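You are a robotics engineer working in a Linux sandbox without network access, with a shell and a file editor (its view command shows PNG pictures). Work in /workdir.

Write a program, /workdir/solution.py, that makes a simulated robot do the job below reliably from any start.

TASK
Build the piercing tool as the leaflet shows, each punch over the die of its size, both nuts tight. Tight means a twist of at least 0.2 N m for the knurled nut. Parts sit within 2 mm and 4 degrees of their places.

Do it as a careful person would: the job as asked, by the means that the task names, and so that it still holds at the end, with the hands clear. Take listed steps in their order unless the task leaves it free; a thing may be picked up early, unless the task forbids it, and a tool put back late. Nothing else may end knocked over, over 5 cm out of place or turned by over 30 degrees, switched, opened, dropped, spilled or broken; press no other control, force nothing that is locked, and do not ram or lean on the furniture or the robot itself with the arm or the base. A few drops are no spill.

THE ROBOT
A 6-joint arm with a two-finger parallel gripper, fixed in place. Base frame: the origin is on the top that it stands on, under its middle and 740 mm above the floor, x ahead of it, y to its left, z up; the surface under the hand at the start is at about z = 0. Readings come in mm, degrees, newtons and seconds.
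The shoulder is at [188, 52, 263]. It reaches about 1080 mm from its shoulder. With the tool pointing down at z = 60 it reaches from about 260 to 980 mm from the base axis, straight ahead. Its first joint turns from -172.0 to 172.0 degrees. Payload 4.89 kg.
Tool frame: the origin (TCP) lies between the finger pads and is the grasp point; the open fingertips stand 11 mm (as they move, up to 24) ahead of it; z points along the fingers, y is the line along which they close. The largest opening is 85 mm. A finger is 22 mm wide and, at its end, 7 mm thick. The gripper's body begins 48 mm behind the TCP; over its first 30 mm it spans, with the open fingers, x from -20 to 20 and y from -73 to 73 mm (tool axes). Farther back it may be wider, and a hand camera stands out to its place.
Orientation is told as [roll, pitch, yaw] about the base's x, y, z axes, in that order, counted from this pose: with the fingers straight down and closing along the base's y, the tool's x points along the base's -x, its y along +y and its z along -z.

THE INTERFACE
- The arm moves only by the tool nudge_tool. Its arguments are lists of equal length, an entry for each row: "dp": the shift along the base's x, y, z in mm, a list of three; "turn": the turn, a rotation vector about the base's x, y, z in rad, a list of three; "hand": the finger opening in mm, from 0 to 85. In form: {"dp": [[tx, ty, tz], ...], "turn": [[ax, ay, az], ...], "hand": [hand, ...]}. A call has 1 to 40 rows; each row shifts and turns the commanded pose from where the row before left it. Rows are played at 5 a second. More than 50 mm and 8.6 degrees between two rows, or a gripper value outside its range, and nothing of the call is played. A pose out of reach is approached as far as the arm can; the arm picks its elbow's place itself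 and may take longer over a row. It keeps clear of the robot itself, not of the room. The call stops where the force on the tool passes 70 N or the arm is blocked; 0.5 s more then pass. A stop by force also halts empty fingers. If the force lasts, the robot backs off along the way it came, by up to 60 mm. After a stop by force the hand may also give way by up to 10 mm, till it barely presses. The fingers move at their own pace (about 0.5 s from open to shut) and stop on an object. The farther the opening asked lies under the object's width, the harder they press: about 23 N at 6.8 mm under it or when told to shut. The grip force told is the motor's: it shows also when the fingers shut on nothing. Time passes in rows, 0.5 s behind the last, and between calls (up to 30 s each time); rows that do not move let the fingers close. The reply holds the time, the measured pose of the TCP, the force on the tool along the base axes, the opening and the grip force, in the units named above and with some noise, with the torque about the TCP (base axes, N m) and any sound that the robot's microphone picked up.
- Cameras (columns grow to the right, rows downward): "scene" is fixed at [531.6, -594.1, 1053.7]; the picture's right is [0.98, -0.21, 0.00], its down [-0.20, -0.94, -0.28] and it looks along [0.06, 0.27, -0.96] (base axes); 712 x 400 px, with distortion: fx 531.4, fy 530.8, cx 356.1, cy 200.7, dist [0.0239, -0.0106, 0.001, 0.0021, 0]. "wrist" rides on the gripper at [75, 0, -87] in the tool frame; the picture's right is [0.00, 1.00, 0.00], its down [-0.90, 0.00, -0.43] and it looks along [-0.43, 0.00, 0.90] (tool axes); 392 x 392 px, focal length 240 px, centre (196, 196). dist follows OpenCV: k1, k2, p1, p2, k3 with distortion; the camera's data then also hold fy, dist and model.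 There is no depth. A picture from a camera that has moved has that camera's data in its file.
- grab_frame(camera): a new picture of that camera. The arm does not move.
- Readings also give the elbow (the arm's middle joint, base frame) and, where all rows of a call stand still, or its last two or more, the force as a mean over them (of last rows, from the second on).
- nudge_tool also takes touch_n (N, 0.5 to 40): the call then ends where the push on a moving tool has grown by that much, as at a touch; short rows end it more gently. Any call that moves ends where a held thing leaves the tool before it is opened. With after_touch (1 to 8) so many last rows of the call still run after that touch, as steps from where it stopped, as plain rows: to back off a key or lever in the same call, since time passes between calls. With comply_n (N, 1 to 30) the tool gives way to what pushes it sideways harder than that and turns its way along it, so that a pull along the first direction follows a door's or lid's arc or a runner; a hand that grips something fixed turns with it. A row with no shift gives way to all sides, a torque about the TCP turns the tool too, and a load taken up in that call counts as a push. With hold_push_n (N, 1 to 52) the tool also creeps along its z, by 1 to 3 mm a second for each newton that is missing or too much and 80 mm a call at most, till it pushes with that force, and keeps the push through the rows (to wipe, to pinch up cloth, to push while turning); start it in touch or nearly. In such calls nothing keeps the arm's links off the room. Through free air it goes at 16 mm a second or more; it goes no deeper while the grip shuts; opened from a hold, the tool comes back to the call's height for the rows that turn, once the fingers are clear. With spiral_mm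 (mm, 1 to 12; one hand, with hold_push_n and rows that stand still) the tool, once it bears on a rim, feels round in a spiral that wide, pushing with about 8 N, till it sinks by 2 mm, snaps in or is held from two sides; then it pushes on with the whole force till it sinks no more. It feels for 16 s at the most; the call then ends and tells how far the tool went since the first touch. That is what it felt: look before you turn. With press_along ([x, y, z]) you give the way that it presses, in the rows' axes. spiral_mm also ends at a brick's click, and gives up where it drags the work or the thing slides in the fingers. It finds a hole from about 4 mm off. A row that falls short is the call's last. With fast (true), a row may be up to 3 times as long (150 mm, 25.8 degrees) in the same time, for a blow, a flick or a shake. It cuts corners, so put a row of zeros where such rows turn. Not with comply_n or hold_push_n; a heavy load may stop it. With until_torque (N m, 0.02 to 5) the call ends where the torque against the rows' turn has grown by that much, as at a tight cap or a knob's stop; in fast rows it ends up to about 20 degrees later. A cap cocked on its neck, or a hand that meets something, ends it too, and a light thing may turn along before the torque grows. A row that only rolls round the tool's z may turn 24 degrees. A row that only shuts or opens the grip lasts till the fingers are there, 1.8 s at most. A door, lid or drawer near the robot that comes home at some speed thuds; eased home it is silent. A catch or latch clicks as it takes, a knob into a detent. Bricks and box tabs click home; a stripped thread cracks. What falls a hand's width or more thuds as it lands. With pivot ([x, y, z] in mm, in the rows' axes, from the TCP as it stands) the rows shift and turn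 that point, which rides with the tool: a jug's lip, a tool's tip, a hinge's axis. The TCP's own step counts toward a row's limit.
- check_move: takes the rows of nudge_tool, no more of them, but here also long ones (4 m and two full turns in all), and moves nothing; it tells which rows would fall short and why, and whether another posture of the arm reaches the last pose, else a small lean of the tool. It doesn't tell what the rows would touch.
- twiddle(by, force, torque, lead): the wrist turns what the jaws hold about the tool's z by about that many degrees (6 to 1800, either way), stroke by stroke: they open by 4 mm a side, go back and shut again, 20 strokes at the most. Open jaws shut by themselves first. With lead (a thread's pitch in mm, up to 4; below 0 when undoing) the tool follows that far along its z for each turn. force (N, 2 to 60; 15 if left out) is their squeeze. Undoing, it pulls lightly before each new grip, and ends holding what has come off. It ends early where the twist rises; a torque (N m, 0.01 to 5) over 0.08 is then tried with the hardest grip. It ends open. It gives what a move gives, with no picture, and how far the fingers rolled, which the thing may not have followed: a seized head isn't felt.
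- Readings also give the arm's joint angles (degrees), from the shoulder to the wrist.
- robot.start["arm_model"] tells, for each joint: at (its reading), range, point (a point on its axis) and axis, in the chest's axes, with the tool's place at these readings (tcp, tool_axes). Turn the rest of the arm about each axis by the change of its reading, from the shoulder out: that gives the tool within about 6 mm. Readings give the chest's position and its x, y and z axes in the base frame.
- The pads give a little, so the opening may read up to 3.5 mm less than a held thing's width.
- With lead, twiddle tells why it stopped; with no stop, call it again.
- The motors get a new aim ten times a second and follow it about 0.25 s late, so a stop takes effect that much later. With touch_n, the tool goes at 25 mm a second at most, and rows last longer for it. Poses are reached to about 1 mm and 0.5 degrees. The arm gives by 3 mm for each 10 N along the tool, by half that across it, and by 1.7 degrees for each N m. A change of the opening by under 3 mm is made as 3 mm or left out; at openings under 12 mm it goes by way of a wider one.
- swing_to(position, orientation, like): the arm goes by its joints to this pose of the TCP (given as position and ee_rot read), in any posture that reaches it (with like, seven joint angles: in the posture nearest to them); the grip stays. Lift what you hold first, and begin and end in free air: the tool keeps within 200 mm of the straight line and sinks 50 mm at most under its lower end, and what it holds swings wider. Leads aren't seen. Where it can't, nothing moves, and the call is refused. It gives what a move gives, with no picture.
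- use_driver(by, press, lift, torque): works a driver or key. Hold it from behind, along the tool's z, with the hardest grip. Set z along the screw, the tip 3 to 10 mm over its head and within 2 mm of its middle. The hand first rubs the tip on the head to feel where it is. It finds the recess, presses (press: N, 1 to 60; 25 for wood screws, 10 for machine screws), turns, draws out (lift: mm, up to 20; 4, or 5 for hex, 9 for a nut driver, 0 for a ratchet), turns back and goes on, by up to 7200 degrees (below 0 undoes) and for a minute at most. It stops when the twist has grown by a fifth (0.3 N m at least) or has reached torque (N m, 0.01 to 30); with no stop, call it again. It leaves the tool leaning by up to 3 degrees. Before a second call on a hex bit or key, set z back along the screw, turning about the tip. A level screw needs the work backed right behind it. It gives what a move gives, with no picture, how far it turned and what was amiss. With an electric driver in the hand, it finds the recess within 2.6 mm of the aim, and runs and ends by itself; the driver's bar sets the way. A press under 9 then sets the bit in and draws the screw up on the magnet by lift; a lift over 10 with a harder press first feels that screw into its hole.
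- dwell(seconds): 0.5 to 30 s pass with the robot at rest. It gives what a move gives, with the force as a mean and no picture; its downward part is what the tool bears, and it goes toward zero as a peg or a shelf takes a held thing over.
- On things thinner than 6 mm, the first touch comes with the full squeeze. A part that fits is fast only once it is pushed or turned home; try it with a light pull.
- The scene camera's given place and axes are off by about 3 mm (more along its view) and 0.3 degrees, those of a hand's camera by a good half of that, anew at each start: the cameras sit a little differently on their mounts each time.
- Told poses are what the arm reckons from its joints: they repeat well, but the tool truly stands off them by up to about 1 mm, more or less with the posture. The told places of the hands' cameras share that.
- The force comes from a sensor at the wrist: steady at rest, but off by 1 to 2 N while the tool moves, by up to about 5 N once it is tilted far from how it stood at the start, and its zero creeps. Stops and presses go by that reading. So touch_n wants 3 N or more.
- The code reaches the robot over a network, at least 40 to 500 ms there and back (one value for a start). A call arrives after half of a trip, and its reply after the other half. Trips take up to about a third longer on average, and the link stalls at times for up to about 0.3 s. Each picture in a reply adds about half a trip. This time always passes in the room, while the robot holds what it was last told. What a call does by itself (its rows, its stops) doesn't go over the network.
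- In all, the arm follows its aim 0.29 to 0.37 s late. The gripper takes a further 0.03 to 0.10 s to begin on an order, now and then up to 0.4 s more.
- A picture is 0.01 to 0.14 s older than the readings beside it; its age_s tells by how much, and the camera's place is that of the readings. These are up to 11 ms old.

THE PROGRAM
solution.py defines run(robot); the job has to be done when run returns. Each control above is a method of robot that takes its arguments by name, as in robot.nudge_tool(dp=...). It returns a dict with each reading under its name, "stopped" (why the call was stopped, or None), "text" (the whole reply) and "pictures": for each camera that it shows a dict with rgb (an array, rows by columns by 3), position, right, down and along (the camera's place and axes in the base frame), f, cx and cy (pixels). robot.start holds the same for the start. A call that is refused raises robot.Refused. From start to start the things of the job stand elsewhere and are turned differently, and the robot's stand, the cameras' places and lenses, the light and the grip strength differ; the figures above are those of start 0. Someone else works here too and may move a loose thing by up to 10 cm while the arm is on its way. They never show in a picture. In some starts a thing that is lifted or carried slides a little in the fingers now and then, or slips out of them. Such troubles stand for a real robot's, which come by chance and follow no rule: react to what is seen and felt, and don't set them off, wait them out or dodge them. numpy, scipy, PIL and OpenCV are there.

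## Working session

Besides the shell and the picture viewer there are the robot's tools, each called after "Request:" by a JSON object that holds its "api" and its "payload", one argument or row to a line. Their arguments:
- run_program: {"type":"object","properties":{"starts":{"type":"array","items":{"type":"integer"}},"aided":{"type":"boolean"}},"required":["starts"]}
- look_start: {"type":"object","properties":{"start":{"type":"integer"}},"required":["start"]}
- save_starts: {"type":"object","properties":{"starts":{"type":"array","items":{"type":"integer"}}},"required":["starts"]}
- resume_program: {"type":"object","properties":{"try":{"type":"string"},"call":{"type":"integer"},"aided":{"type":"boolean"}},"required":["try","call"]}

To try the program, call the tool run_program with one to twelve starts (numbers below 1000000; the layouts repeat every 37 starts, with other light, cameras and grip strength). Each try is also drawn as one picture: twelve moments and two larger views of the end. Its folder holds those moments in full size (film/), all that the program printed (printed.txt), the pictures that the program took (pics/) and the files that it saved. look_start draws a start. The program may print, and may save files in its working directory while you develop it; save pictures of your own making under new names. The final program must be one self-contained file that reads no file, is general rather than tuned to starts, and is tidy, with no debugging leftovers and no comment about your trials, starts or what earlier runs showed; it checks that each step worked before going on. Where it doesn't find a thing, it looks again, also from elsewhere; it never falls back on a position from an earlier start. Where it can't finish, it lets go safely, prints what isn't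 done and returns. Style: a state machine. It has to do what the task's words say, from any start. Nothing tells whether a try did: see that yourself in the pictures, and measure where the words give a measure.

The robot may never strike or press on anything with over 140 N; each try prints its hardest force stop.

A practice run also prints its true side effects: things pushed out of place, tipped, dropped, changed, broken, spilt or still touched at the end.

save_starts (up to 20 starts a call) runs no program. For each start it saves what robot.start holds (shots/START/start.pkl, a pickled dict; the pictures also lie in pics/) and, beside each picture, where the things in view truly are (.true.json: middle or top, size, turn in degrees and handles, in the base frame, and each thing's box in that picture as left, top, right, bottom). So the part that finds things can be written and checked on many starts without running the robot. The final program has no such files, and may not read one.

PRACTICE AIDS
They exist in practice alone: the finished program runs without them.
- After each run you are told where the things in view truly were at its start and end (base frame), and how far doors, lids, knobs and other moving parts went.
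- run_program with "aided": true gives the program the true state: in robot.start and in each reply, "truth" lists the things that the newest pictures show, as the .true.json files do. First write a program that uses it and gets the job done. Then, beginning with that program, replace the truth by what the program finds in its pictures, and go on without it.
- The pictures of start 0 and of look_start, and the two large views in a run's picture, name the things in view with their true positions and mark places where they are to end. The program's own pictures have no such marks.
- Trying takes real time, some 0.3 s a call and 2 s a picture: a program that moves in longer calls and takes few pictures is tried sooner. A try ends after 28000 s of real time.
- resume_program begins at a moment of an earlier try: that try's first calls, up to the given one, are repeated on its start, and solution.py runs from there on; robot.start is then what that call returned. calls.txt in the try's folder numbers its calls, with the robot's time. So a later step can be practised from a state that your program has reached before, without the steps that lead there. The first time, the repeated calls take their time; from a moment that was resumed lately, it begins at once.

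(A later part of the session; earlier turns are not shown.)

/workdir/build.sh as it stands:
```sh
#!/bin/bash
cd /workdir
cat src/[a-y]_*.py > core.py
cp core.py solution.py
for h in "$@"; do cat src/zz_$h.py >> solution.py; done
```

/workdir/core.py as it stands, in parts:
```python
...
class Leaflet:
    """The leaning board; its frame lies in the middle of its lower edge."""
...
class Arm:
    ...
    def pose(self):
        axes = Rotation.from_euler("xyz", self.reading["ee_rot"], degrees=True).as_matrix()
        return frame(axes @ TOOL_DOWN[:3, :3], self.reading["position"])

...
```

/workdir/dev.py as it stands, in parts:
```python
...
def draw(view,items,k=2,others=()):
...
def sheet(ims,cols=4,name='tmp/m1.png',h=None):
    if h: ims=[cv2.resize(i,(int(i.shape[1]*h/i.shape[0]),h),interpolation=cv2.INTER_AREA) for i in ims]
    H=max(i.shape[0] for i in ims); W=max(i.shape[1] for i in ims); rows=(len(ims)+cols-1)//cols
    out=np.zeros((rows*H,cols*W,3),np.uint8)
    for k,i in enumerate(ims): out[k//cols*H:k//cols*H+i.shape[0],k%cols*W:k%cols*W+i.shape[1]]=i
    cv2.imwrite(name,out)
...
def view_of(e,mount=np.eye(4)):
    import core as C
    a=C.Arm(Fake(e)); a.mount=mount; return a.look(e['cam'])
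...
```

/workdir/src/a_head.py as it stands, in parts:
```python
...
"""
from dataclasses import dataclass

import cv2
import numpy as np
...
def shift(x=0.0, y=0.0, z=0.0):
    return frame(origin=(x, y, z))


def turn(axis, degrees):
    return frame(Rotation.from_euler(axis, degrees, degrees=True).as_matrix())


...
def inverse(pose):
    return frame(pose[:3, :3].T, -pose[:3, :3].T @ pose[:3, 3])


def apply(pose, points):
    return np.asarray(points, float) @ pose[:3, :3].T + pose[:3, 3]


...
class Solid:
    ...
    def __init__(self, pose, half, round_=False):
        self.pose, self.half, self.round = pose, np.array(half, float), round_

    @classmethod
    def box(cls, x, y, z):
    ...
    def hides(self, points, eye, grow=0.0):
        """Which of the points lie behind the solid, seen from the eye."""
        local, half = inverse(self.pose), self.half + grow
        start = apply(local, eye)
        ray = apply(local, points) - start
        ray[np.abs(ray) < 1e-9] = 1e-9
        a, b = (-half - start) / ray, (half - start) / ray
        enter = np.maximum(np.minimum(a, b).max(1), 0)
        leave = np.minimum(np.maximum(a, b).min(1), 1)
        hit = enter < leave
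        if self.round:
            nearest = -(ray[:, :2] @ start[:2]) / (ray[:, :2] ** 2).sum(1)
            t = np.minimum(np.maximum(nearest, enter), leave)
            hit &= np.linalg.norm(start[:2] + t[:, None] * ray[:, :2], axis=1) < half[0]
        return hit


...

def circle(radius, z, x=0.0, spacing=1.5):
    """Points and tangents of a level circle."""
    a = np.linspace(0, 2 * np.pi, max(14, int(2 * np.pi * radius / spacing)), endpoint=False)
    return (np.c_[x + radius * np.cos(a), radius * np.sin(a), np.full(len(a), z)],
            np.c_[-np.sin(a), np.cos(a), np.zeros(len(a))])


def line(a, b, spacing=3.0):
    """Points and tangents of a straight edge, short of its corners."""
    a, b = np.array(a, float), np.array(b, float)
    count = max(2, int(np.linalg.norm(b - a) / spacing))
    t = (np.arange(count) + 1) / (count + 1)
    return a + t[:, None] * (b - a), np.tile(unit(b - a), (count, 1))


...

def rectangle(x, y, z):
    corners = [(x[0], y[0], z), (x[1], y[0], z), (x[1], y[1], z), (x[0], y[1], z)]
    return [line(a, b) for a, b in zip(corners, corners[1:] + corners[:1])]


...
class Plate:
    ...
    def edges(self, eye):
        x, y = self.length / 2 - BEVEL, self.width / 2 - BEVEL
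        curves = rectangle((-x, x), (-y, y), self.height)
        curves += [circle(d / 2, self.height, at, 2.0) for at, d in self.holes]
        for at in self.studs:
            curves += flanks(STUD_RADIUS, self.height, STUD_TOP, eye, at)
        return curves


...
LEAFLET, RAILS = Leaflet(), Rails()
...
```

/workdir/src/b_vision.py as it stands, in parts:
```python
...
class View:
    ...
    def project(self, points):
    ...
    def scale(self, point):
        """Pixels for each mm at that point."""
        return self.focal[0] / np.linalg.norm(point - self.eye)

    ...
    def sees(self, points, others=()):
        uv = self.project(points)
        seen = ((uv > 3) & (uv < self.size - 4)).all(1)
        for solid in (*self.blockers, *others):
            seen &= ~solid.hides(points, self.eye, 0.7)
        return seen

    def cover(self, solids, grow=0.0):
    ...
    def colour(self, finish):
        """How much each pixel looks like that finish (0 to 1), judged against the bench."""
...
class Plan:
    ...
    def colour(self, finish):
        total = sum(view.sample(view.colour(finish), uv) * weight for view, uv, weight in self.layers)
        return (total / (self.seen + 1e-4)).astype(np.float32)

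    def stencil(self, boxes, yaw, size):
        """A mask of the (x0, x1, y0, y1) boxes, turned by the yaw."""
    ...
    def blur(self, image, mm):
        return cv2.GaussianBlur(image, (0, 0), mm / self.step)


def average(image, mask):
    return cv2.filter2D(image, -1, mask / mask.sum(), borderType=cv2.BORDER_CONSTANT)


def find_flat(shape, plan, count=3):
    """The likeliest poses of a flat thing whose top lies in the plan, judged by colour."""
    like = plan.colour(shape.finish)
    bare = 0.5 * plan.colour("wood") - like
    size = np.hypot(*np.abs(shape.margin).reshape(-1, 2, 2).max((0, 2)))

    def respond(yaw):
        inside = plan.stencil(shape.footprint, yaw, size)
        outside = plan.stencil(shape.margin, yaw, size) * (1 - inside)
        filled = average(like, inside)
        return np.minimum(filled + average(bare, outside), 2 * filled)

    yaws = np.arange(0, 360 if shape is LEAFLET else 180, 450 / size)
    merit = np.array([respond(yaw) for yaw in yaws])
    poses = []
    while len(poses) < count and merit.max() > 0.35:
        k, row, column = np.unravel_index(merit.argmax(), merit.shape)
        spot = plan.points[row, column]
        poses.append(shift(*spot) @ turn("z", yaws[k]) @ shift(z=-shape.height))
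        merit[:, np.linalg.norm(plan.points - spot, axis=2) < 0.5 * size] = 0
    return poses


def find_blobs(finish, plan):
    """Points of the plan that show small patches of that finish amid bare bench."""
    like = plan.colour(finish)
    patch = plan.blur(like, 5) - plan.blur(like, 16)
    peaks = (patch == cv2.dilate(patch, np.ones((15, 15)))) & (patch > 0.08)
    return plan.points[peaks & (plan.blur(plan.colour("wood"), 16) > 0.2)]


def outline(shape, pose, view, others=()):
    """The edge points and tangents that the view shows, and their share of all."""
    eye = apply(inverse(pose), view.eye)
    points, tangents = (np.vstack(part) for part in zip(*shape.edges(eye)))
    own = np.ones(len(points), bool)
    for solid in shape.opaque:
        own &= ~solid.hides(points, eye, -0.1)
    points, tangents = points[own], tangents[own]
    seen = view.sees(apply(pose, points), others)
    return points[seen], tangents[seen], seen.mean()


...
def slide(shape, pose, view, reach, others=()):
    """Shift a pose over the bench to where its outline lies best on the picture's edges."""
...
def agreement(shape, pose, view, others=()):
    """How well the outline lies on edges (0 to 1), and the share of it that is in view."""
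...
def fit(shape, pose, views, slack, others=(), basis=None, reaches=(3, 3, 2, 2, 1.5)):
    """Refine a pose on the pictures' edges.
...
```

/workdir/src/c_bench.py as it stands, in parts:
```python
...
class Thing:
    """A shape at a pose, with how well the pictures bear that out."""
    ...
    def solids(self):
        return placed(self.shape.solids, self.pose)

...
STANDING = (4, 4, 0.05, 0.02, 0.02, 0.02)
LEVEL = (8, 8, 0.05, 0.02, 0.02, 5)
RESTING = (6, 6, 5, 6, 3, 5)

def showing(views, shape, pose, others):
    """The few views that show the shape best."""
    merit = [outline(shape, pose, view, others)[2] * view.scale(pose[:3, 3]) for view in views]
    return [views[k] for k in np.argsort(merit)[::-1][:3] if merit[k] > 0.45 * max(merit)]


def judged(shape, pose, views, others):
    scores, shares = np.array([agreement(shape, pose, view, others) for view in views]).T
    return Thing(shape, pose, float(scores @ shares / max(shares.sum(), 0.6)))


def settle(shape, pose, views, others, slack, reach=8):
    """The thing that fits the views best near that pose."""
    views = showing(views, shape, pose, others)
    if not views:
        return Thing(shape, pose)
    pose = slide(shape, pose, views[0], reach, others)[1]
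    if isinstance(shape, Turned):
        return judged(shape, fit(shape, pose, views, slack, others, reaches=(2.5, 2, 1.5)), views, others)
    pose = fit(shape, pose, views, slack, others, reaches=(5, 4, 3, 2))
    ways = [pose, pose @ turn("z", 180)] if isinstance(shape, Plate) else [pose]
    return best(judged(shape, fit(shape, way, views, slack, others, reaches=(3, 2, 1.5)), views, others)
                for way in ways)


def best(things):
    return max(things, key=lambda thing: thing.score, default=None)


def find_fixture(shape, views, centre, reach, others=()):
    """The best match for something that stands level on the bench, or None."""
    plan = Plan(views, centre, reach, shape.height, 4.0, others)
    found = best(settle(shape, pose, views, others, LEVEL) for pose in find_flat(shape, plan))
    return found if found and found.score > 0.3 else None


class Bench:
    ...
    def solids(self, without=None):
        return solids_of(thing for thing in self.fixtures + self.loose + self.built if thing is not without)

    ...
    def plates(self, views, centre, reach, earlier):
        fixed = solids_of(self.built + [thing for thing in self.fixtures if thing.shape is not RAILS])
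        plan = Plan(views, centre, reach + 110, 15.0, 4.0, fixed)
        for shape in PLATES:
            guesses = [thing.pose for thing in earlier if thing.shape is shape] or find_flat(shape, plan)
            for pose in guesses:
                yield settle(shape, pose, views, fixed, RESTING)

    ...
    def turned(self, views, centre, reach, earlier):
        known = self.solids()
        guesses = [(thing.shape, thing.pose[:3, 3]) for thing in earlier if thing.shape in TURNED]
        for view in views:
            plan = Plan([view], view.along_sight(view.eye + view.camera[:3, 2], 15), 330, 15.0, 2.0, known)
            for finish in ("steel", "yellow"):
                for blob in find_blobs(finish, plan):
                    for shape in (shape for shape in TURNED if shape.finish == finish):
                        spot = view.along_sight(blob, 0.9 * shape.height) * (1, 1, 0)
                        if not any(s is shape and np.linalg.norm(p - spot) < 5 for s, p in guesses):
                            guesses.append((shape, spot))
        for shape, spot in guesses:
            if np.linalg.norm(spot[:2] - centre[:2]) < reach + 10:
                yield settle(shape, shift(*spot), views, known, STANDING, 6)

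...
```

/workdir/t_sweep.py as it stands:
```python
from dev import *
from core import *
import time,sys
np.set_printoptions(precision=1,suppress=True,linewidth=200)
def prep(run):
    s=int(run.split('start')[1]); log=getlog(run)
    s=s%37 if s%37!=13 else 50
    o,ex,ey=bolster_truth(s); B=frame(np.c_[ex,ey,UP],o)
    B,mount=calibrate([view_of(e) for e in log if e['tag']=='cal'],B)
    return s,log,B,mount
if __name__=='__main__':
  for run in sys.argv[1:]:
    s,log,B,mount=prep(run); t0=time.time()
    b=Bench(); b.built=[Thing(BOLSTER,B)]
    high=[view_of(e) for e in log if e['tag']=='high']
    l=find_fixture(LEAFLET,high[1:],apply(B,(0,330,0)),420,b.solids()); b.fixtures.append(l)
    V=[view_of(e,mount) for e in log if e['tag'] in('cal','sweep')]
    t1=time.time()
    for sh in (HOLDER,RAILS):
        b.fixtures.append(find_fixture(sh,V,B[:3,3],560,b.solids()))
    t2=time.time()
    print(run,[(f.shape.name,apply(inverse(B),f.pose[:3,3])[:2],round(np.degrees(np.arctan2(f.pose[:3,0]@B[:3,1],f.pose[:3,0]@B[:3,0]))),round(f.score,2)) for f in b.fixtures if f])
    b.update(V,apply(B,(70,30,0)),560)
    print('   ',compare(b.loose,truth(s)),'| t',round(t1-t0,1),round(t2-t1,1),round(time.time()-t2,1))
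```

View /workdir/tmp/m1.png

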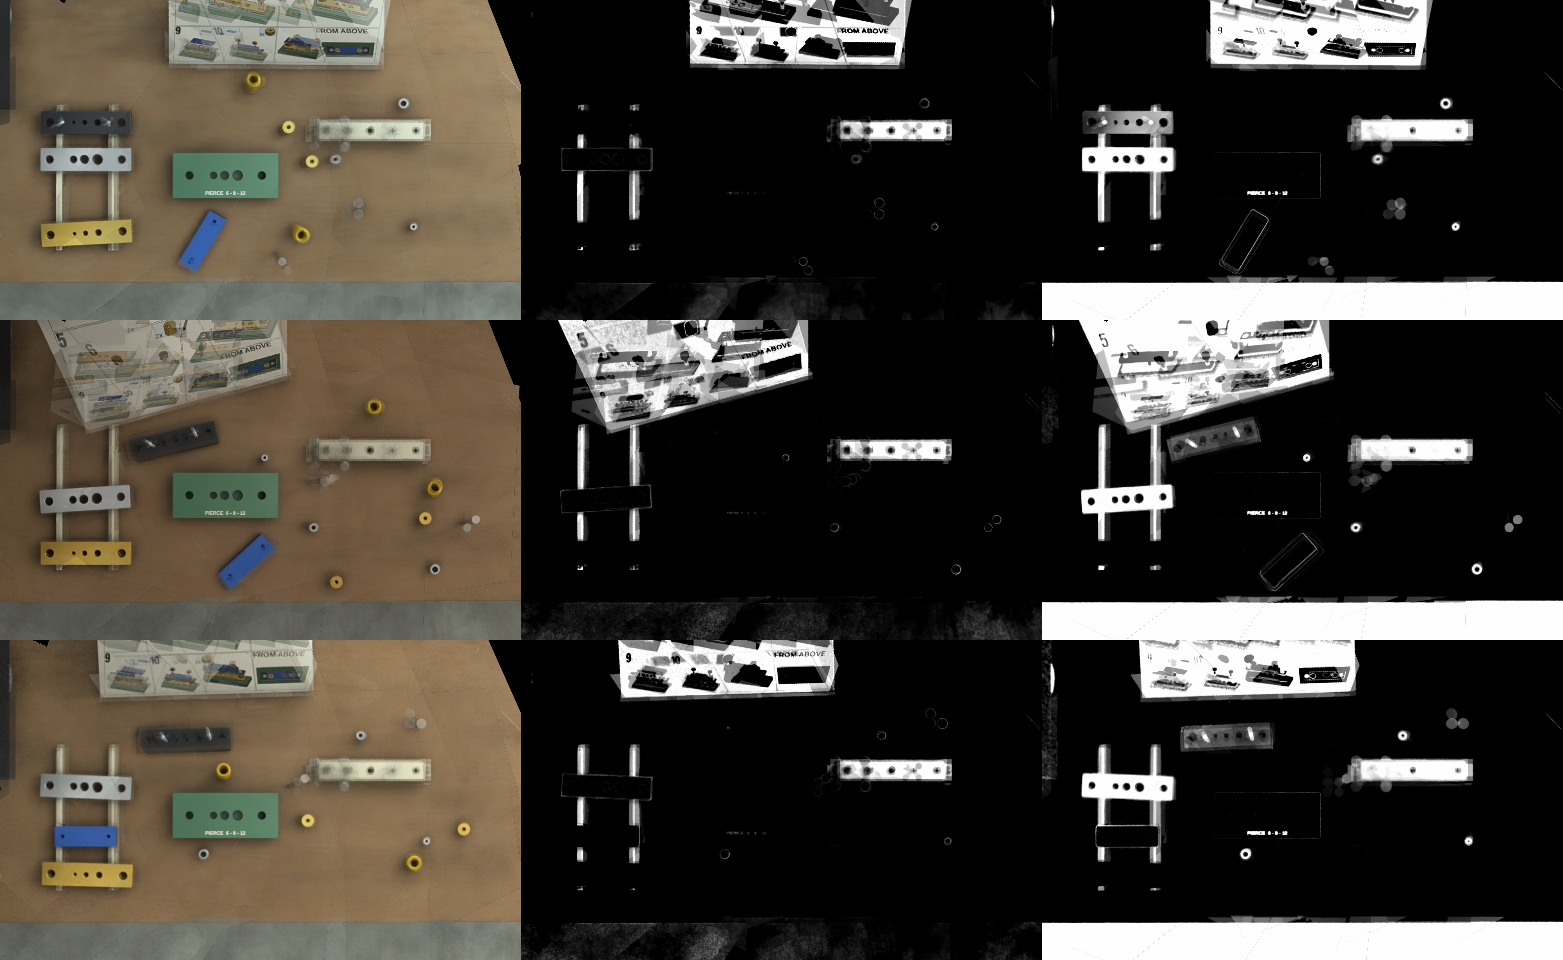

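```bash
cd /workdir && python3 - <<'E'
p='src/a_head.py'; s=open(p).read()
s=s.replace("from dataclasses import dataclass\n","from dataclasses import dataclass\nfrom functools import lru_cache\n")
s=s.replace("""        self.pose, self.half, self.round = pose, np.array(half, float), round_
""","""        self.pose, self.half, self.round = pose, np.array(half, float), round_
        self.ball = np.append(pose[:3, 3], np.sqrt(self.half @ self.half))
""")
s=s.replace("""        local, half = inverse(self.pose), self.half + grow
        start = apply(local, eye)
        ray = apply(local, points) - start
""","""        half = self.half + grow
        start, ray = (eye - self.pose[:3, 3]) @ self.pose[:3, :3], (points - eye) @ self.pose[:3, :3]
""")
s=s.replace("def circle(","@lru_cache(None)\ndef circle(").replace("def rectangle(","@lru_cache(None)\ndef rectangle(")
s=s.replace("    return [line(a, b) for a, b in zip(corners, corners[1:] + corners[:1])]","    return tuple(line(a, b) for a, b in zip(corners, corners[1:] + corners[:1]))")
s=s.replace("curves = rectangle((-x, x), (-y, y), self.height)","curves = list(rectangle((-x, x), (-y, y), self.height))")
open(p,'w').write(s)

p='src/b_vision.py'; s=open(p).read()
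s=s.replace("""        for solid in (*self.blockers, *others):
            seen &= ~solid.hides(points, self.eye, 0.7)
        return seen
""","""        solids = [*self.blockers, *others]
        if solids and seen.any():
            middle = points[seen].mean(0)
            spread = np.linalg.norm(points[seen] - middle, axis=1).max()
            balls, ray = np.array([solid.ball for solid in solids]), middle - self.eye
            t = np.clip((balls[:, :3] - self.eye) @ ray / (ray @ ray), 0, 1)
            miss = np.linalg.norm(self.eye + t[:, None] * ray - balls[:, :3], axis=1) - balls[:, 3]
            for k in np.flatnonzero(miss < spread + 2):
                seen &= ~solids[k].hides(points, self.eye, 0.7)
        return seen
""")
a=s.index("    like = plan.colour(shape.finish)"); b=s.index("def outline(")
s=s[:a]+'''    like = plan.colour(shape.finish)
    contrast = like - plan.colour("wood")
    size = np.hypot(*np.abs(shape.margin).reshape(-1, 2, 2).max((0, 2)))

    def respond(yaw):
        inside = plan.stencil(shape.footprint, yaw, size)
        outside = plan.stencil(shape.margin, yaw, size) * (1 - inside)
        return spread(contrast, inside / inside.sum() - 0.7 * outside / outside.sum())

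    yaws = np.arange(0, 360 if shape is LEAFLET else 180, 450 / size)
    merit = np.array([respond(yaw) for yaw in yaws])
    merit[:, plan.blur(like, 35) < 0.03] = 0
    poses = []
    while len(poses) < count and merit.max() > 0.5:
        k, row, column = np.unravel_index(merit.argmax(), merit.shape)
        spot = plan.points[row, column]
        poses.append(shift(*spot) @ turn("z", yaws[k]) @ shift(z=-shape.height))
        merit[:, np.linalg.norm(plan.points - spot, axis=2) < 0.5 * size] = 0
    return poses


def find_blobs(finish, plan, size=9.0):
    """Points of the plan that show small round patches of that finish."""
    smooth = plan.blur(plan.colour(finish), size)
    xx, xy, yy = (cv2.Sobel(smooth, -1, *order) / 4 for order in ((2, 0), (1, 1), (0, 2)))
    roundness = -((xx + yy) / 2 + np.hypot((xx - yy) / 2, xy)) * (size / plan.step) ** 2
    peaks = (roundness == cv2.dilate(roundness, np.ones((11, 11)))) & (roundness > 0.035)
    return plan.points[peaks & (plan.blur(plan.colour("wood"), 2 * size) > 0.2)]


'''+s[b:]
s=s.replace('''def average(image, mask):
    return cv2.filter2D(image, -1, mask / mask.sum(), borderType=cv2.BORDER_CONSTANT)
''','''def spread(image, kernel):
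    return cv2.filter2D(image, -1, kernel, borderType=cv2.BORDER_CONSTANT)
''')
s=s.replace("spread = np.linalg.norm(points[seen] - middle, axis=1).max()","extent = np.linalg.norm(points[seen] - middle, axis=1).max()").replace("miss < spread + 2","miss < extent + 2")
s=s.replace("def spread(image","def correlate(image").replace("return spread(contrast","return correlate(contrast")
open(p,'w').write(s)

p='src/c_bench.py'; s=open(p).read()
a=s.index("def showing("); b=s.index("def best(")
s=s[:a]+'''def showing(views, shape, pose, others):
    """The few views that show the shape best."""
    views = [view for view in views if (np.abs(view.project(pose[:3, 3]) / view.size - 0.5) < 0.6).all()]
    merit = [outline(shape, pose, view, others)[2] * view.scale(pose[:3, 3]) for view in views]
    return [views[k] for k in np.argsort(merit)[::-1][:3] if merit[k] > 0.45 * max(merit)]


def judged(shape, pose, views, others):
    scores, shares = np.array([agreement(shape, pose, view, others) for view in views]).T
    return Thing(shape, pose, float(scores @ shares / max(shares.sum(), 0.6)))


def settle(shape, pose, views, others, slack, reach):
    """The thing that fits the views best within reach of that pose, either way round."""
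    views = showing(views, shape, pose, others)
    if not views:
        return Thing(shape, pose)
    reaches = (2.5, 2, 1.5) if isinstance(shape, Turned) else (5, 4, 3, 2, 1.5)
    ways = [pose, pose @ turn("z", 180)] if isinstance(shape, Plate) else [pose]
    ways = [slide(shape, way, views[0], reach, others)[1] for way in ways]
    return best(judged(shape, fit(shape, way, views, slack, others, reaches=reaches), views, others)
                for way in ways)


'''+s[b:]
s=s.replace("settle(shape, pose, views, others, LEVEL)","settle(shape, pose, views, others, LEVEL, 20)").replace("fixed, RESTING)","fixed, RESTING, 8)").replace("known, STANDING, 6)","known, STANDING, 7)")
open(p,'w').write(s)
E
./build.sh; python3 t_sweep.py $(cd runs; ls -d 012_*)
```

```text
012_start0 [('leaflet', array([202.8, 235.4]), -1, 0.56), ('holder', array([290.4,  90.3]), 0, 0.6), ('rails', array([-280. ,   -5.4]), 90, 0.44)]
    0.60 0.62 0.73 0.68 0.70 0.82 0.79 0.64 0.65 0.76 0.57 0.60 0.60 0.86 0.67 0.66 | t 1.1 1.1 11.4
012_start14 [('leaflet', array([-41. , 243.5]), 2, 0.61), ('holder', array([290.2,  90.3]), 0, 0.61), ('rails', array([-280.1,   -5.4]), 90, 0.45)]
    0.54 0.52 0.62 0.65 0.60 0.72 0.70 0.75 0.61 [BAD punch plate as punch plate e0.3 0.72 dyaw -0 tilt 1/0 dz -2.6] 0.58 0.67 0.62 0.74 0.68 0.66 | t 1.1 1.1 8.8
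012_start2 [('leaflet', array([ 47.9, 231.8]), 5, 0.68), ('holder', array([290.2,  90.1]), 0, 0.57), ('rails', array([-279.9,   -5. ]), 90, 0.6)]
    0.60 0.60 0.69 0.68 0.69 0.77 0.80 0.72 0.61 0.68 0.55 0.61 0.62 [BAD backing plate as backing plate e0.4 0.86 dyaw 0 tilt 3/0 dz 0.6] 0.68 0.69 | t 1.0 1.1 10.3
012_start28 [('leaflet', array([-67.6, 226.2]), 4, 0.62), ('holder', array([290.6,  90.2]), 0, 0.57), ('rails', array([-280. ,   -6.1]), 90, 0.5)]
    0.63 0.64 0.68 0.65 0.67 0.73 0.77 0.61 0.68 [BAD punch plate as punch plate e0.4 0.72 dyaw 0 tilt 7/6 dz -3.5] 0.55 0.61 0.60 0.84 0.75 0.69 | t 1.0 1.0 11.2
012_start5 [('leaflet', array([-90.7, 216. ]), 8, 0.65), ('holder', array([289.7,  90.9]), 0, 0.63), ('rails', array([-279.5,    6.7]), 90, 0.59)]
    0.63 0.59 0.62 0.68 0.73 0.84 0.77 0.70 0.68 0.81 0.59 0.63 0.65 0.89 0.66 0.67 | t 0.9 1.1 12.0
012_start50 [('leaflet', array([ 57.6, 245.1]), 10, 0.64), ('holder', array([290.5,  89.8]), 0, 0.56), ('rails', array([-279.7,   -4.7]), -90, 0.36)]
    0.64 0.63 0.67 0.63 0.55 0.84 0.85 0.70 0.72 0.79 0.57 0.68 0.72 0.85 0.74 0.71 | t 1.1 1.0 8.5
```

```bash
cd /workdir && cat > t_leaf.py <<'E'
from t_sweep import *
import core
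ims=[]
data=[]
for run,x,y,a in (('012_start0',98,224,-1),('012_start14',-41,243.5,2),('012_start2',48,232,5),('012_start28',-67.6,226,4),('012_start5',-90.7,216,8),('012_start50',57.6,245,10)):
    s,log,B,mount=prep(run)
    V=[view_of(e,mount) for e in log if e['cam']=='wrist']
    P=B@shift(x,y,0)@turn('z',a); data.append((V,P))
    P=fit(LEAFLET,P,V[:2],LEVEL,reaches=(4,3,2))
    ims.append(draw(V[1],[(LEAFLET,P)],1))
sheet(ims,3)
for lean in (60,61,62,63,64):
  for z in (0,2,4):
    Leaflet.board=shift(z=z)@turn('x',lean); Leaflet.opaque=[]
    sc=[]
    for V,P in data:
        P=fit(LEAFLET,P,V,LEVEL,reaches=(4,3,2)); sc.append(judged(LEAFLET,P,V,()).score)
    print(lean,z,np.round(np.array(sc)*100),np.mean(sc).round(3))
E
python3 t_leaf.py
```

```text
60 0 [47. 49. 46. 50. 30. 49.] 0.451
60 2 [61. 69. 60. 55. 34. 60.] 0.564
60 4 [81. 82. 82. 61. 41. 82.] 0.716
61 0 [50. 55. 51. 47. 34. 57.] 0.488
61 2 [67. 76. 67. 56. 39. 68.] 0.622
61 4 [83. 82. 84. 56. 42. 85.] 0.72
62 0 [48. 54. 50. 44. 34. 52.] 0.471
62 2 [64. 73. 65. 53. 37. 65.] 0.594
62 4 [79. 78. 78. 53. 40. 78.] 0.675
63 0 [47. 52. 50. 44. 32. 50.] 0.458
63 2 [62. 70. 62. 52. 35. 61.] 0.572
63 4 [76. 75. 72. 52. 38. 74.] 0.646
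64 0 [48. 51. 47. 44. 31. 48.] 0.447
64 2 [62. 69. 60. 53. 34. 59.] 0.562
64 4 [76. 73. 70. 54. 36. 71.] 0.636
```

View /workdir/tmp/m1.png

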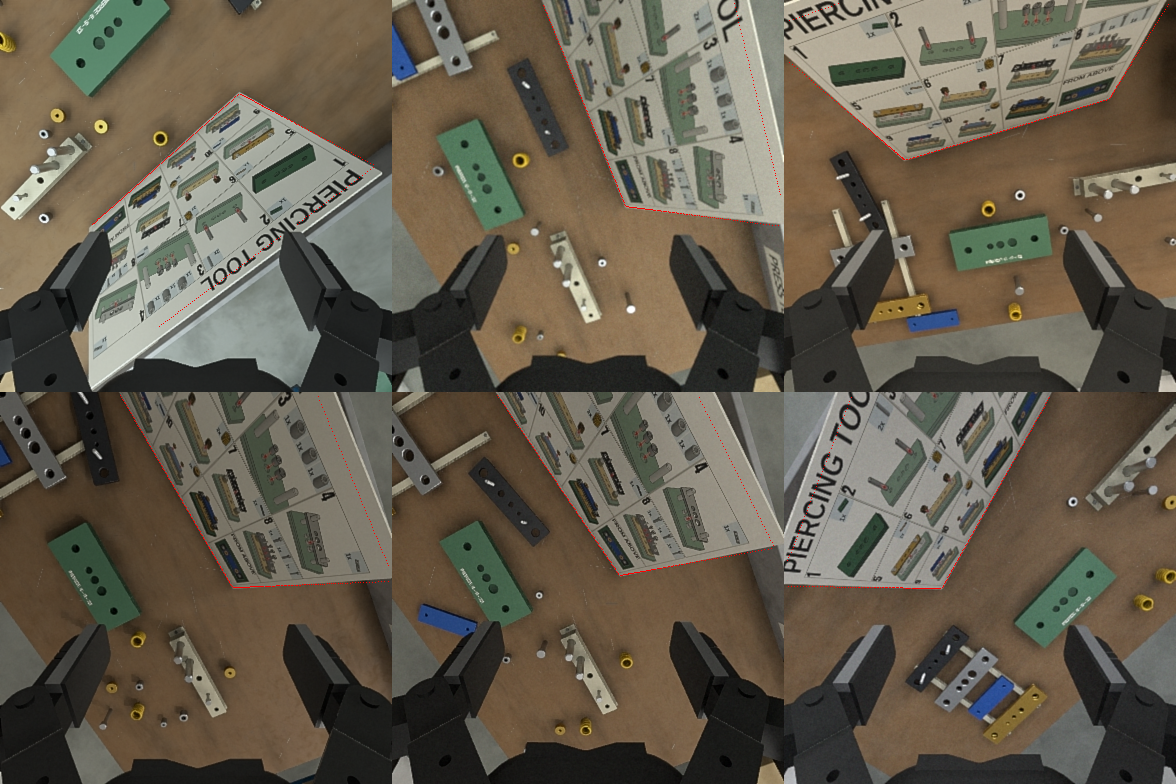

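```bash
cd /workdir && ls -la . src && cat build.sh && cat src/a_head.py
```

```text
.:
total 164
drwxr-xr-x  8 agent agent  4096 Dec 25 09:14 .
drwxr-xr-x 22 root  root   4096 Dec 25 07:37 ..
-rw-r--r--  1 agent agent  1517 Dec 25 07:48 base_dev.py
-rwxr-xr-x  1 agent agent   132 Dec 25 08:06 build.sh
-rw-r--r--  1 agent agent 44125 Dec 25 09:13 core.py
-rw-r--r--  1 agent agent  4510 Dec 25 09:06 dev.py
drwxr-xr-x  2 agent agent  4096 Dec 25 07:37 pics
drwxr-xr-x 16 agent agent  4096 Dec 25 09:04 runs
drwxr-xr-x 60 agent agent  4096 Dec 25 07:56 shots
-rw-r--r--  1 agent agent 44125 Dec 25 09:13 solution.py
drwxr-xr-x  2 agent agent  4096 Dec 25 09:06 src
drwxr-xr-x  3 agent agent  4096 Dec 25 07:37 start0
-rw-r--r--  1 agent agent   924 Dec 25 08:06 t_bars.py
-rw-r--r--  1 agent agent  1915 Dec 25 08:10 t_cal.py
-rw-r--r--  1 agent agent   727 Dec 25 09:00 t_fix.py
-rw-r--r--  1 agent agent   774 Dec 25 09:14 t_leaf.py
-rw-r--r--  1 agent agent   531 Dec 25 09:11 t_look.py
-rw-r--r--  1 agent agent  1177 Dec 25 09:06 t_sweep.py
drwxr-xr-x  2 agent agent  4096 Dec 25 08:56 tmp

src:
total 72
drwxr-xr-x 2 agent agent  4096 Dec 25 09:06 .
drwxr-xr-x 8 agent agent  4096 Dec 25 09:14 ..
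-rw-r--r-- 1 agent agent 11389 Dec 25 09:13 a_head.py
-rw-r--r-- 1 agent agent 14000 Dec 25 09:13 b_vision.py
-rw-r--r-- 1 agent agent  5908 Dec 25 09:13 c_bench.py
-rw-r--r-- 1 agent agent 12828 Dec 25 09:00 d_arm.py
-rw-r--r-- 1 agent agent     0 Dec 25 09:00 f_job.py
-rw-r--r-- 1 agent agent  5082 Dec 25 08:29 zz_mech.py
-rw-r--r-- 1 agent agent  2979 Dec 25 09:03 zz_survey.py
#!/bin/bash
cd /workdir
cat src/[a-y]_*.py > core.py
cp core.py solution.py
for h in "$@"; do cat src/zz_$h.py >> solution.py; done
"""Build the piercing tool as its leaflet shows.

The program is a state machine (class Job).  It surveys the bench, calibrates
the hand camera on the bolster and then, for each part in the leaflet's order,
finds it, picks it up, seats it and checks it with a picture.

Lengths are in mm and forces in N.  Poses are 4 x 4 matrices in the base frame.
The frame of a part lies in the middle of its underside, with z up.
"""
from dataclasses import dataclass
from functools import lru_cache

import cv2
import numpy as np
from scipy.spatial.transform import Rotation

UP = np.array([0.0, 0.0, 1.0])


# ---------------------------------------------------------------- geometry

def unit(v):
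    v = np.asarray(v, float)
    return v / np.maximum(np.linalg.norm(v, axis=-1, keepdims=True), 1e-12)


def frame(axes=np.eye(3), origin=(0, 0, 0)):
    pose = np.eye(4)
    pose[:3, :3], pose[:3, 3] = axes, origin
    return pose


def shift(x=0.0, y=0.0, z=0.0):
    return frame(origin=(x, y, z))


def turn(axis, degrees):
    return frame(Rotation.from_euler(axis, degrees, degrees=True).as_matrix())


def twist(motion):
    """The pose for a shift (first three numbers) and a rotation vector."""
    return frame(cv2.Rodrigues(np.array(motion[3:], float))[0], motion[:3])


def inverse(pose):
    return frame(pose[:3, :3].T, -pose[:3, :3].T @ pose[:3, 3])


def apply(pose, points):
    return np.asarray(points, float) @ pose[:3, :3].T + pose[:3, 3]


def moved(pose, offset):
    return frame(pose[:3, :3], pose[:3, 3] + offset)


def angle(a, b):
    """Degrees between two directions."""
    return float(np.degrees(np.arccos(np.clip(unit(a) @ unit(b), -1, 1))))


def apart(a, b):
    return float(np.linalg.norm(a[:3, 3] - b[:3, 3]))


def swing(a, b):
    """The shortest rotation that takes direction a to direction b."""
    return twist(np.r_[0, 0, 0, unit(np.cross(a, b)) * np.radians(angle(a, b))])


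def ramp(value, low, high):
    return np.clip((value - low) / (high - low), 0, 1)


class Solid:
    """A box, or a cylinder along z, centred in its frame."""

    def __init__(self, pose, half, round_=False):
        self.pose, self.half, self.round = pose, np.array(half, float), round_
        self.ball = np.append(pose[:3, 3], np.sqrt(self.half @ self.half))

    @classmethod
    def box(cls, x, y, z):
        low, high = np.sort(np.array([x, y, z], float)).T
        return cls(frame(origin=(low + high) / 2), (high - low) / 2)

    @classmethod
    def rod(cls, radius, foot, top, x=0.0, y=0.0):
        return cls(shift(x, y, (foot + top) / 2), (radius, radius, (top - foot) / 2), True)

    def at(self, pose):
        return Solid(pose @ self.pose, self.half, self.round)

    def hull(self, grow=0.0):
        """Points whose convex hull is the solid."""
        a = np.radians(np.arange(0, 360, 30))
        rim = np.c_[np.cos(a), np.sin(a)] if self.round else [(1, 1), (1, -1), (-1, 1), (-1, -1)]
        points = np.array([(x, y, z) for x, y in rim for z in (-1, 1)])
        return apply(self.pose, points * (self.half + grow))

    def distance(self, points):
        q = np.abs((points - self.pose[:3, 3]) @ self.pose[:3, :3])
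        if self.round:
            q = np.stack([np.hypot(q[..., 0], q[..., 1]), q[..., 2]], -1) - self.half[1:]
        else:
            q = q - self.half
        return np.linalg.norm(np.maximum(q, 0), axis=-1) + np.minimum(q.max(-1), 0)

    def hides(self, points, eye, grow=0.0):
        """Which of the points lie behind the solid, seen from the eye."""
        half = self.half + grow
        start, ray = (eye - self.pose[:3, 3]) @ self.pose[:3, :3], (points - eye) @ self.pose[:3, :3]
        ray[np.abs(ray) < 1e-9] = 1e-9
        a, b = (-half - start) / ray, (half - start) / ray
        enter = np.maximum(np.minimum(a, b).max(1), 0)
        leave = np.minimum(np.maximum(a, b).min(1), 1)
        hit = enter < leave
        if self.round:
            nearest = -(ray[:, :2] @ start[:2]) / (ray[:, :2] ** 2).sum(1)
            t = np.minimum(np.maximum(nearest, enter), leave)
            hit &= np.linalg.norm(start[:2] + t[:, None] * ray[:, :2], axis=1) < half[0]
        return hit


def placed(solids, pose):
    return [solid.at(pose) for solid in solids]


@lru_cache(None)
def circle(radius, z, x=0.0, spacing=1.5):
    """Points and tangents of a level circle."""
    a = np.linspace(0, 2 * np.pi, max(14, int(2 * np.pi * radius / spacing)), endpoint=False)
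    return (np.c_[x + radius * np.cos(a), radius * np.sin(a), np.full(len(a), z)],
            np.c_[-np.sin(a), np.cos(a), np.zeros(len(a))])


def line(a, b, spacing=3.0):
    """Points and tangents of a straight edge, short of its corners."""
    a, b = np.array(a, float), np.array(b, float)
    count = max(2, int(np.linalg.norm(b - a) / spacing))
    t = (np.arange(count) + 1) / (count + 1)
    return a + t[:, None] * (b - a), np.tile(unit(b - a), (count, 1))


def flanks(radius, foot, top, eye, x=0.0):
    """The two outlines of an upright cylinder, seen from the eye."""
    spread = np.arccos(min(radius / max(np.hypot(eye[0] - x, eye[1]), 1e-6), 1))
    sides = np.arctan2(eye[1], eye[0] - x) + np.array([spread, -spread])
    spots = np.c_[x + radius * np.cos(sides), radius * np.sin(sides)]
    spacing = 2.0 / max(np.hypot(eye[0] - x, eye[1]) / np.linalg.norm(eye), 0.05)
    return [line((*spot, foot), (*spot, top), spacing) for spot in spots]


@lru_cache(None)
def rectangle(x, y, z):
    corners = [(x[0], y[0], z), (x[1], y[0], z), (x[1], y[1], z), (x[0], y[1], z)]
    return tuple(line(a, b) for a, b in zip(corners, corners[1:] + corners[:1]))


# ---------------------------------------------------------------- the parts

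class Turned:
    """A round part: a stack of (radius, foot, top) sections, perhaps bored.

    Its holds are the heights down to which the fingers may reach, best first.
    """

    def __init__(self, name, finish, sections, holds, bore=0.0, chamfer=0.0):
        self.name, self.finish, self.sections, self.holds = name, finish, sections, holds
        self.bore, self.chamfer = bore, chamfer
        self.radius, self.height = sections[-1][0], sections[-1][2]
        self.width = 2 * self.radius
        self.spins = np.arange(0, 360, 15)
        self.solids = [Solid.rod(*section) for section in sections]
        self.opaque = [Solid.rod(r, foot + chamfer, top - chamfer) for r, foot, top in sections]

    def edges(self, eye):
        curves = []
        for radius, foot, top in self.sections:
            curves += flanks(radius, foot, top - self.chamfer, eye)
            curves += [circle(radius, foot + self.chamfer), circle(radius, top - self.chamfer)]
        if self.chamfer:
            curves.append(circle(self.radius - self.chamfer, self.height))
        if self.bore:
            curves += [circle(self.bore, 0), circle(self.bore, self.height)]
        return curves


class Plate:
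    """A flat part with (x, diameter) holes and studs along its middle line.

    Seen from above it fills its footprint and leaves its margin bare.
    """

    holds, spins = (2.0, 4.0, 5.5), (0, 180)

    def __init__(self, name, finish, size, holes=(), studs=()):
        self.name, self.finish, self.holes, self.studs = name, finish, holes, studs
        self.length, self.width, self.height = size
        x, y = self.length / 2, self.width / 2
        self.footprint, self.margin = [(-x, x, -y, y)], [(-x - 12, x + 12, -y - 12, y + 12)]
        self.solids = [Solid.box((-x, x), (-y, y), (0, self.height))]
        self.solids += [Solid.rod(STUD_RADIUS, self.height, STUD_TOP, at) for at in studs]
        self.opaque = self.solids

    def edges(self, eye):
        x, y = self.length / 2 - BEVEL, self.width / 2 - BEVEL
        curves = list(rectangle((-x, x), (-y, y), self.height))
        curves += [circle(d / 2, self.height, at, 2.0) for at, d in self.holes]
        for at in self.studs:
            curves += flanks(STUD_RADIUS, self.height, STUD_TOP, eye, at)
        return curves


class Rails:
    """The two bars on which plates are laid out."""

    name, finish, height = "rails", "cream", 10.0
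    footprint = [(-145, 145, y - 6, y + 6) for y in (-54, 54)]
    margin = [(-160, 160, y - 18, y + 18) for y in (-54, 54)]
    solids = opaque = [Solid.box(bar[:2], bar[2:], (0, 10)) for bar in footprint]

    def edges(self, eye):
        return [edge for bar in self.footprint for edge in rectangle(bar[:2], bar[2:], self.height)]


class Leaflet:
    """The leaning board; its frame lies in the middle of its lower edge."""

    name, finish, height = "leaflet", "print", 2.0
    board = shift(z=2) @ turn("x", 62)
    footprint = [(-210, 210, 0, 40)]
    margin = [(-250, 250, -20, 0), (-250, -215, 0, 30), (215, 250, 0, 30)]
    solids = opaque = [Solid.box((-210, 210), (0, 297), (-4, 0)).at(board),
                       Solid.box((-210, 210), (3, 193), (0, 2))]

    def edges(self, eye):
        return [(apply(self.board, points), tangents @ self.board[:3, :3].T)
                for points, tangents in rectangle((-210, 210), (0, 297), 0)]


BEVEL = 0.2
STUD_RADIUS, STUD_TOP = 3.0, 38.0
THREAD_PITCH = 1.0
PILLAR_X = (-72.0, 72.0)
STUD_X = (-46.0, 46.0)
STATION_X = (-23.5, -2.0, 24.0)
SIZES = {"small": 6.0, "medium": 9.0, "large": 12.0}


def tool_holes(pillar, over):
    """Two pillar holes and three stations, each so much wider than its punch."""
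    return ([(x, pillar) for x in PILLAR_X]
            + [(x, size + over) for x, size in zip(STATION_X, SIZES.values())])


LEAFLET, RAILS = Leaflet(), Rails()
HOLDER = Plate("holder", "cream", (210, 36, 26), [(-90, 18), (-45, 18), (0, 14), (45, 8), (90, 11)])
HOLDER_FLOOR = 4.0
BOLSTER = Plate("bolster", "green", (210, 90, 22), tool_holes(17.0, 9.0))
DIE_PLATE = Plate("die plate", "steel", (180, 46, 9), tool_holes(17.2, 9.4))
STRIPPER = Plate("stripper plate", "yellow", (180, 46, 10), tool_holes(17.2, 1.2))
PUNCH_PLATE = Plate("punch plate", "black", (180, 46, 10), tool_holes(17.2, 1.0), STUD_X)
BACKING = Plate("backing plate", "blue", (122, 40, 10), [(x, 7.4) for x in STUD_X])
PILLAR = Turned("guide pillar", "steel", [(8, 0, 87)], (60,), chamfer=2.0)
SPRING = Turned("die spring", "yellow", [(13.3, 0, 29)], (6,), bore=8.7)
NUT = Turned("knurled nut", "yellow", [(7, 0, 6), (12.5, 6, 18)], (7, 3), bore=3.0)
BUSHES = [Turned(f"{name} die bush", "steel", [(size / 2 + 4, 0, 17)], (9.5, 2.5), bore=size / 2 + 0.2)
          for name, size in SIZES.items()]
PUNCHES = [Turned(f"{name} punch", "steel", [(size / 2, 0, 45), (size / 2 + 3, 45, 53)], (46.2, 42))
           for name, size in SIZES.items()]
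PLATES = [BACKING, STRIPPER, PUNCH_PLATE, DIE_PLATE]
TURNED = [PILLAR, SPRING, NUT, *BUSHES, *PUNCHES]


@dataclass
class Seat:
    """A part's place over the bolster: its foot enters at the mouth and ends at z."""

    shape: object
    x: float
    z: float
    mouth: float
    host: object = BOLSTER


PLATE_Z = 70.7
SEATS = [
    *(Seat(PILLAR, x, 4, 22) for x in PILLAR_X),
    *(Seat(bush, x, 14, 22) for bush, x in zip(BUSHES, STATION_X)),
    Seat(DIE_PLATE, 0, 22, 91),
    Seat(STRIPPER, 0, 31, 91),
    *(Seat(SPRING, x, 41, 91) for x in PILLAR_X),
    Seat(PUNCH_PLATE, 0, PLATE_Z, 91),
    *(Seat(punch, x, 35.7, 81, PUNCH_PLATE) for punch, x in zip(PUNCHES, STATION_X)),
    Seat(BACKING, 0, 88.7, 109, PUNCH_PLATE),
    *(Seat(NUT, x, 104.8, 109, PUNCH_PLATE) for x in STUD_X),
]
```

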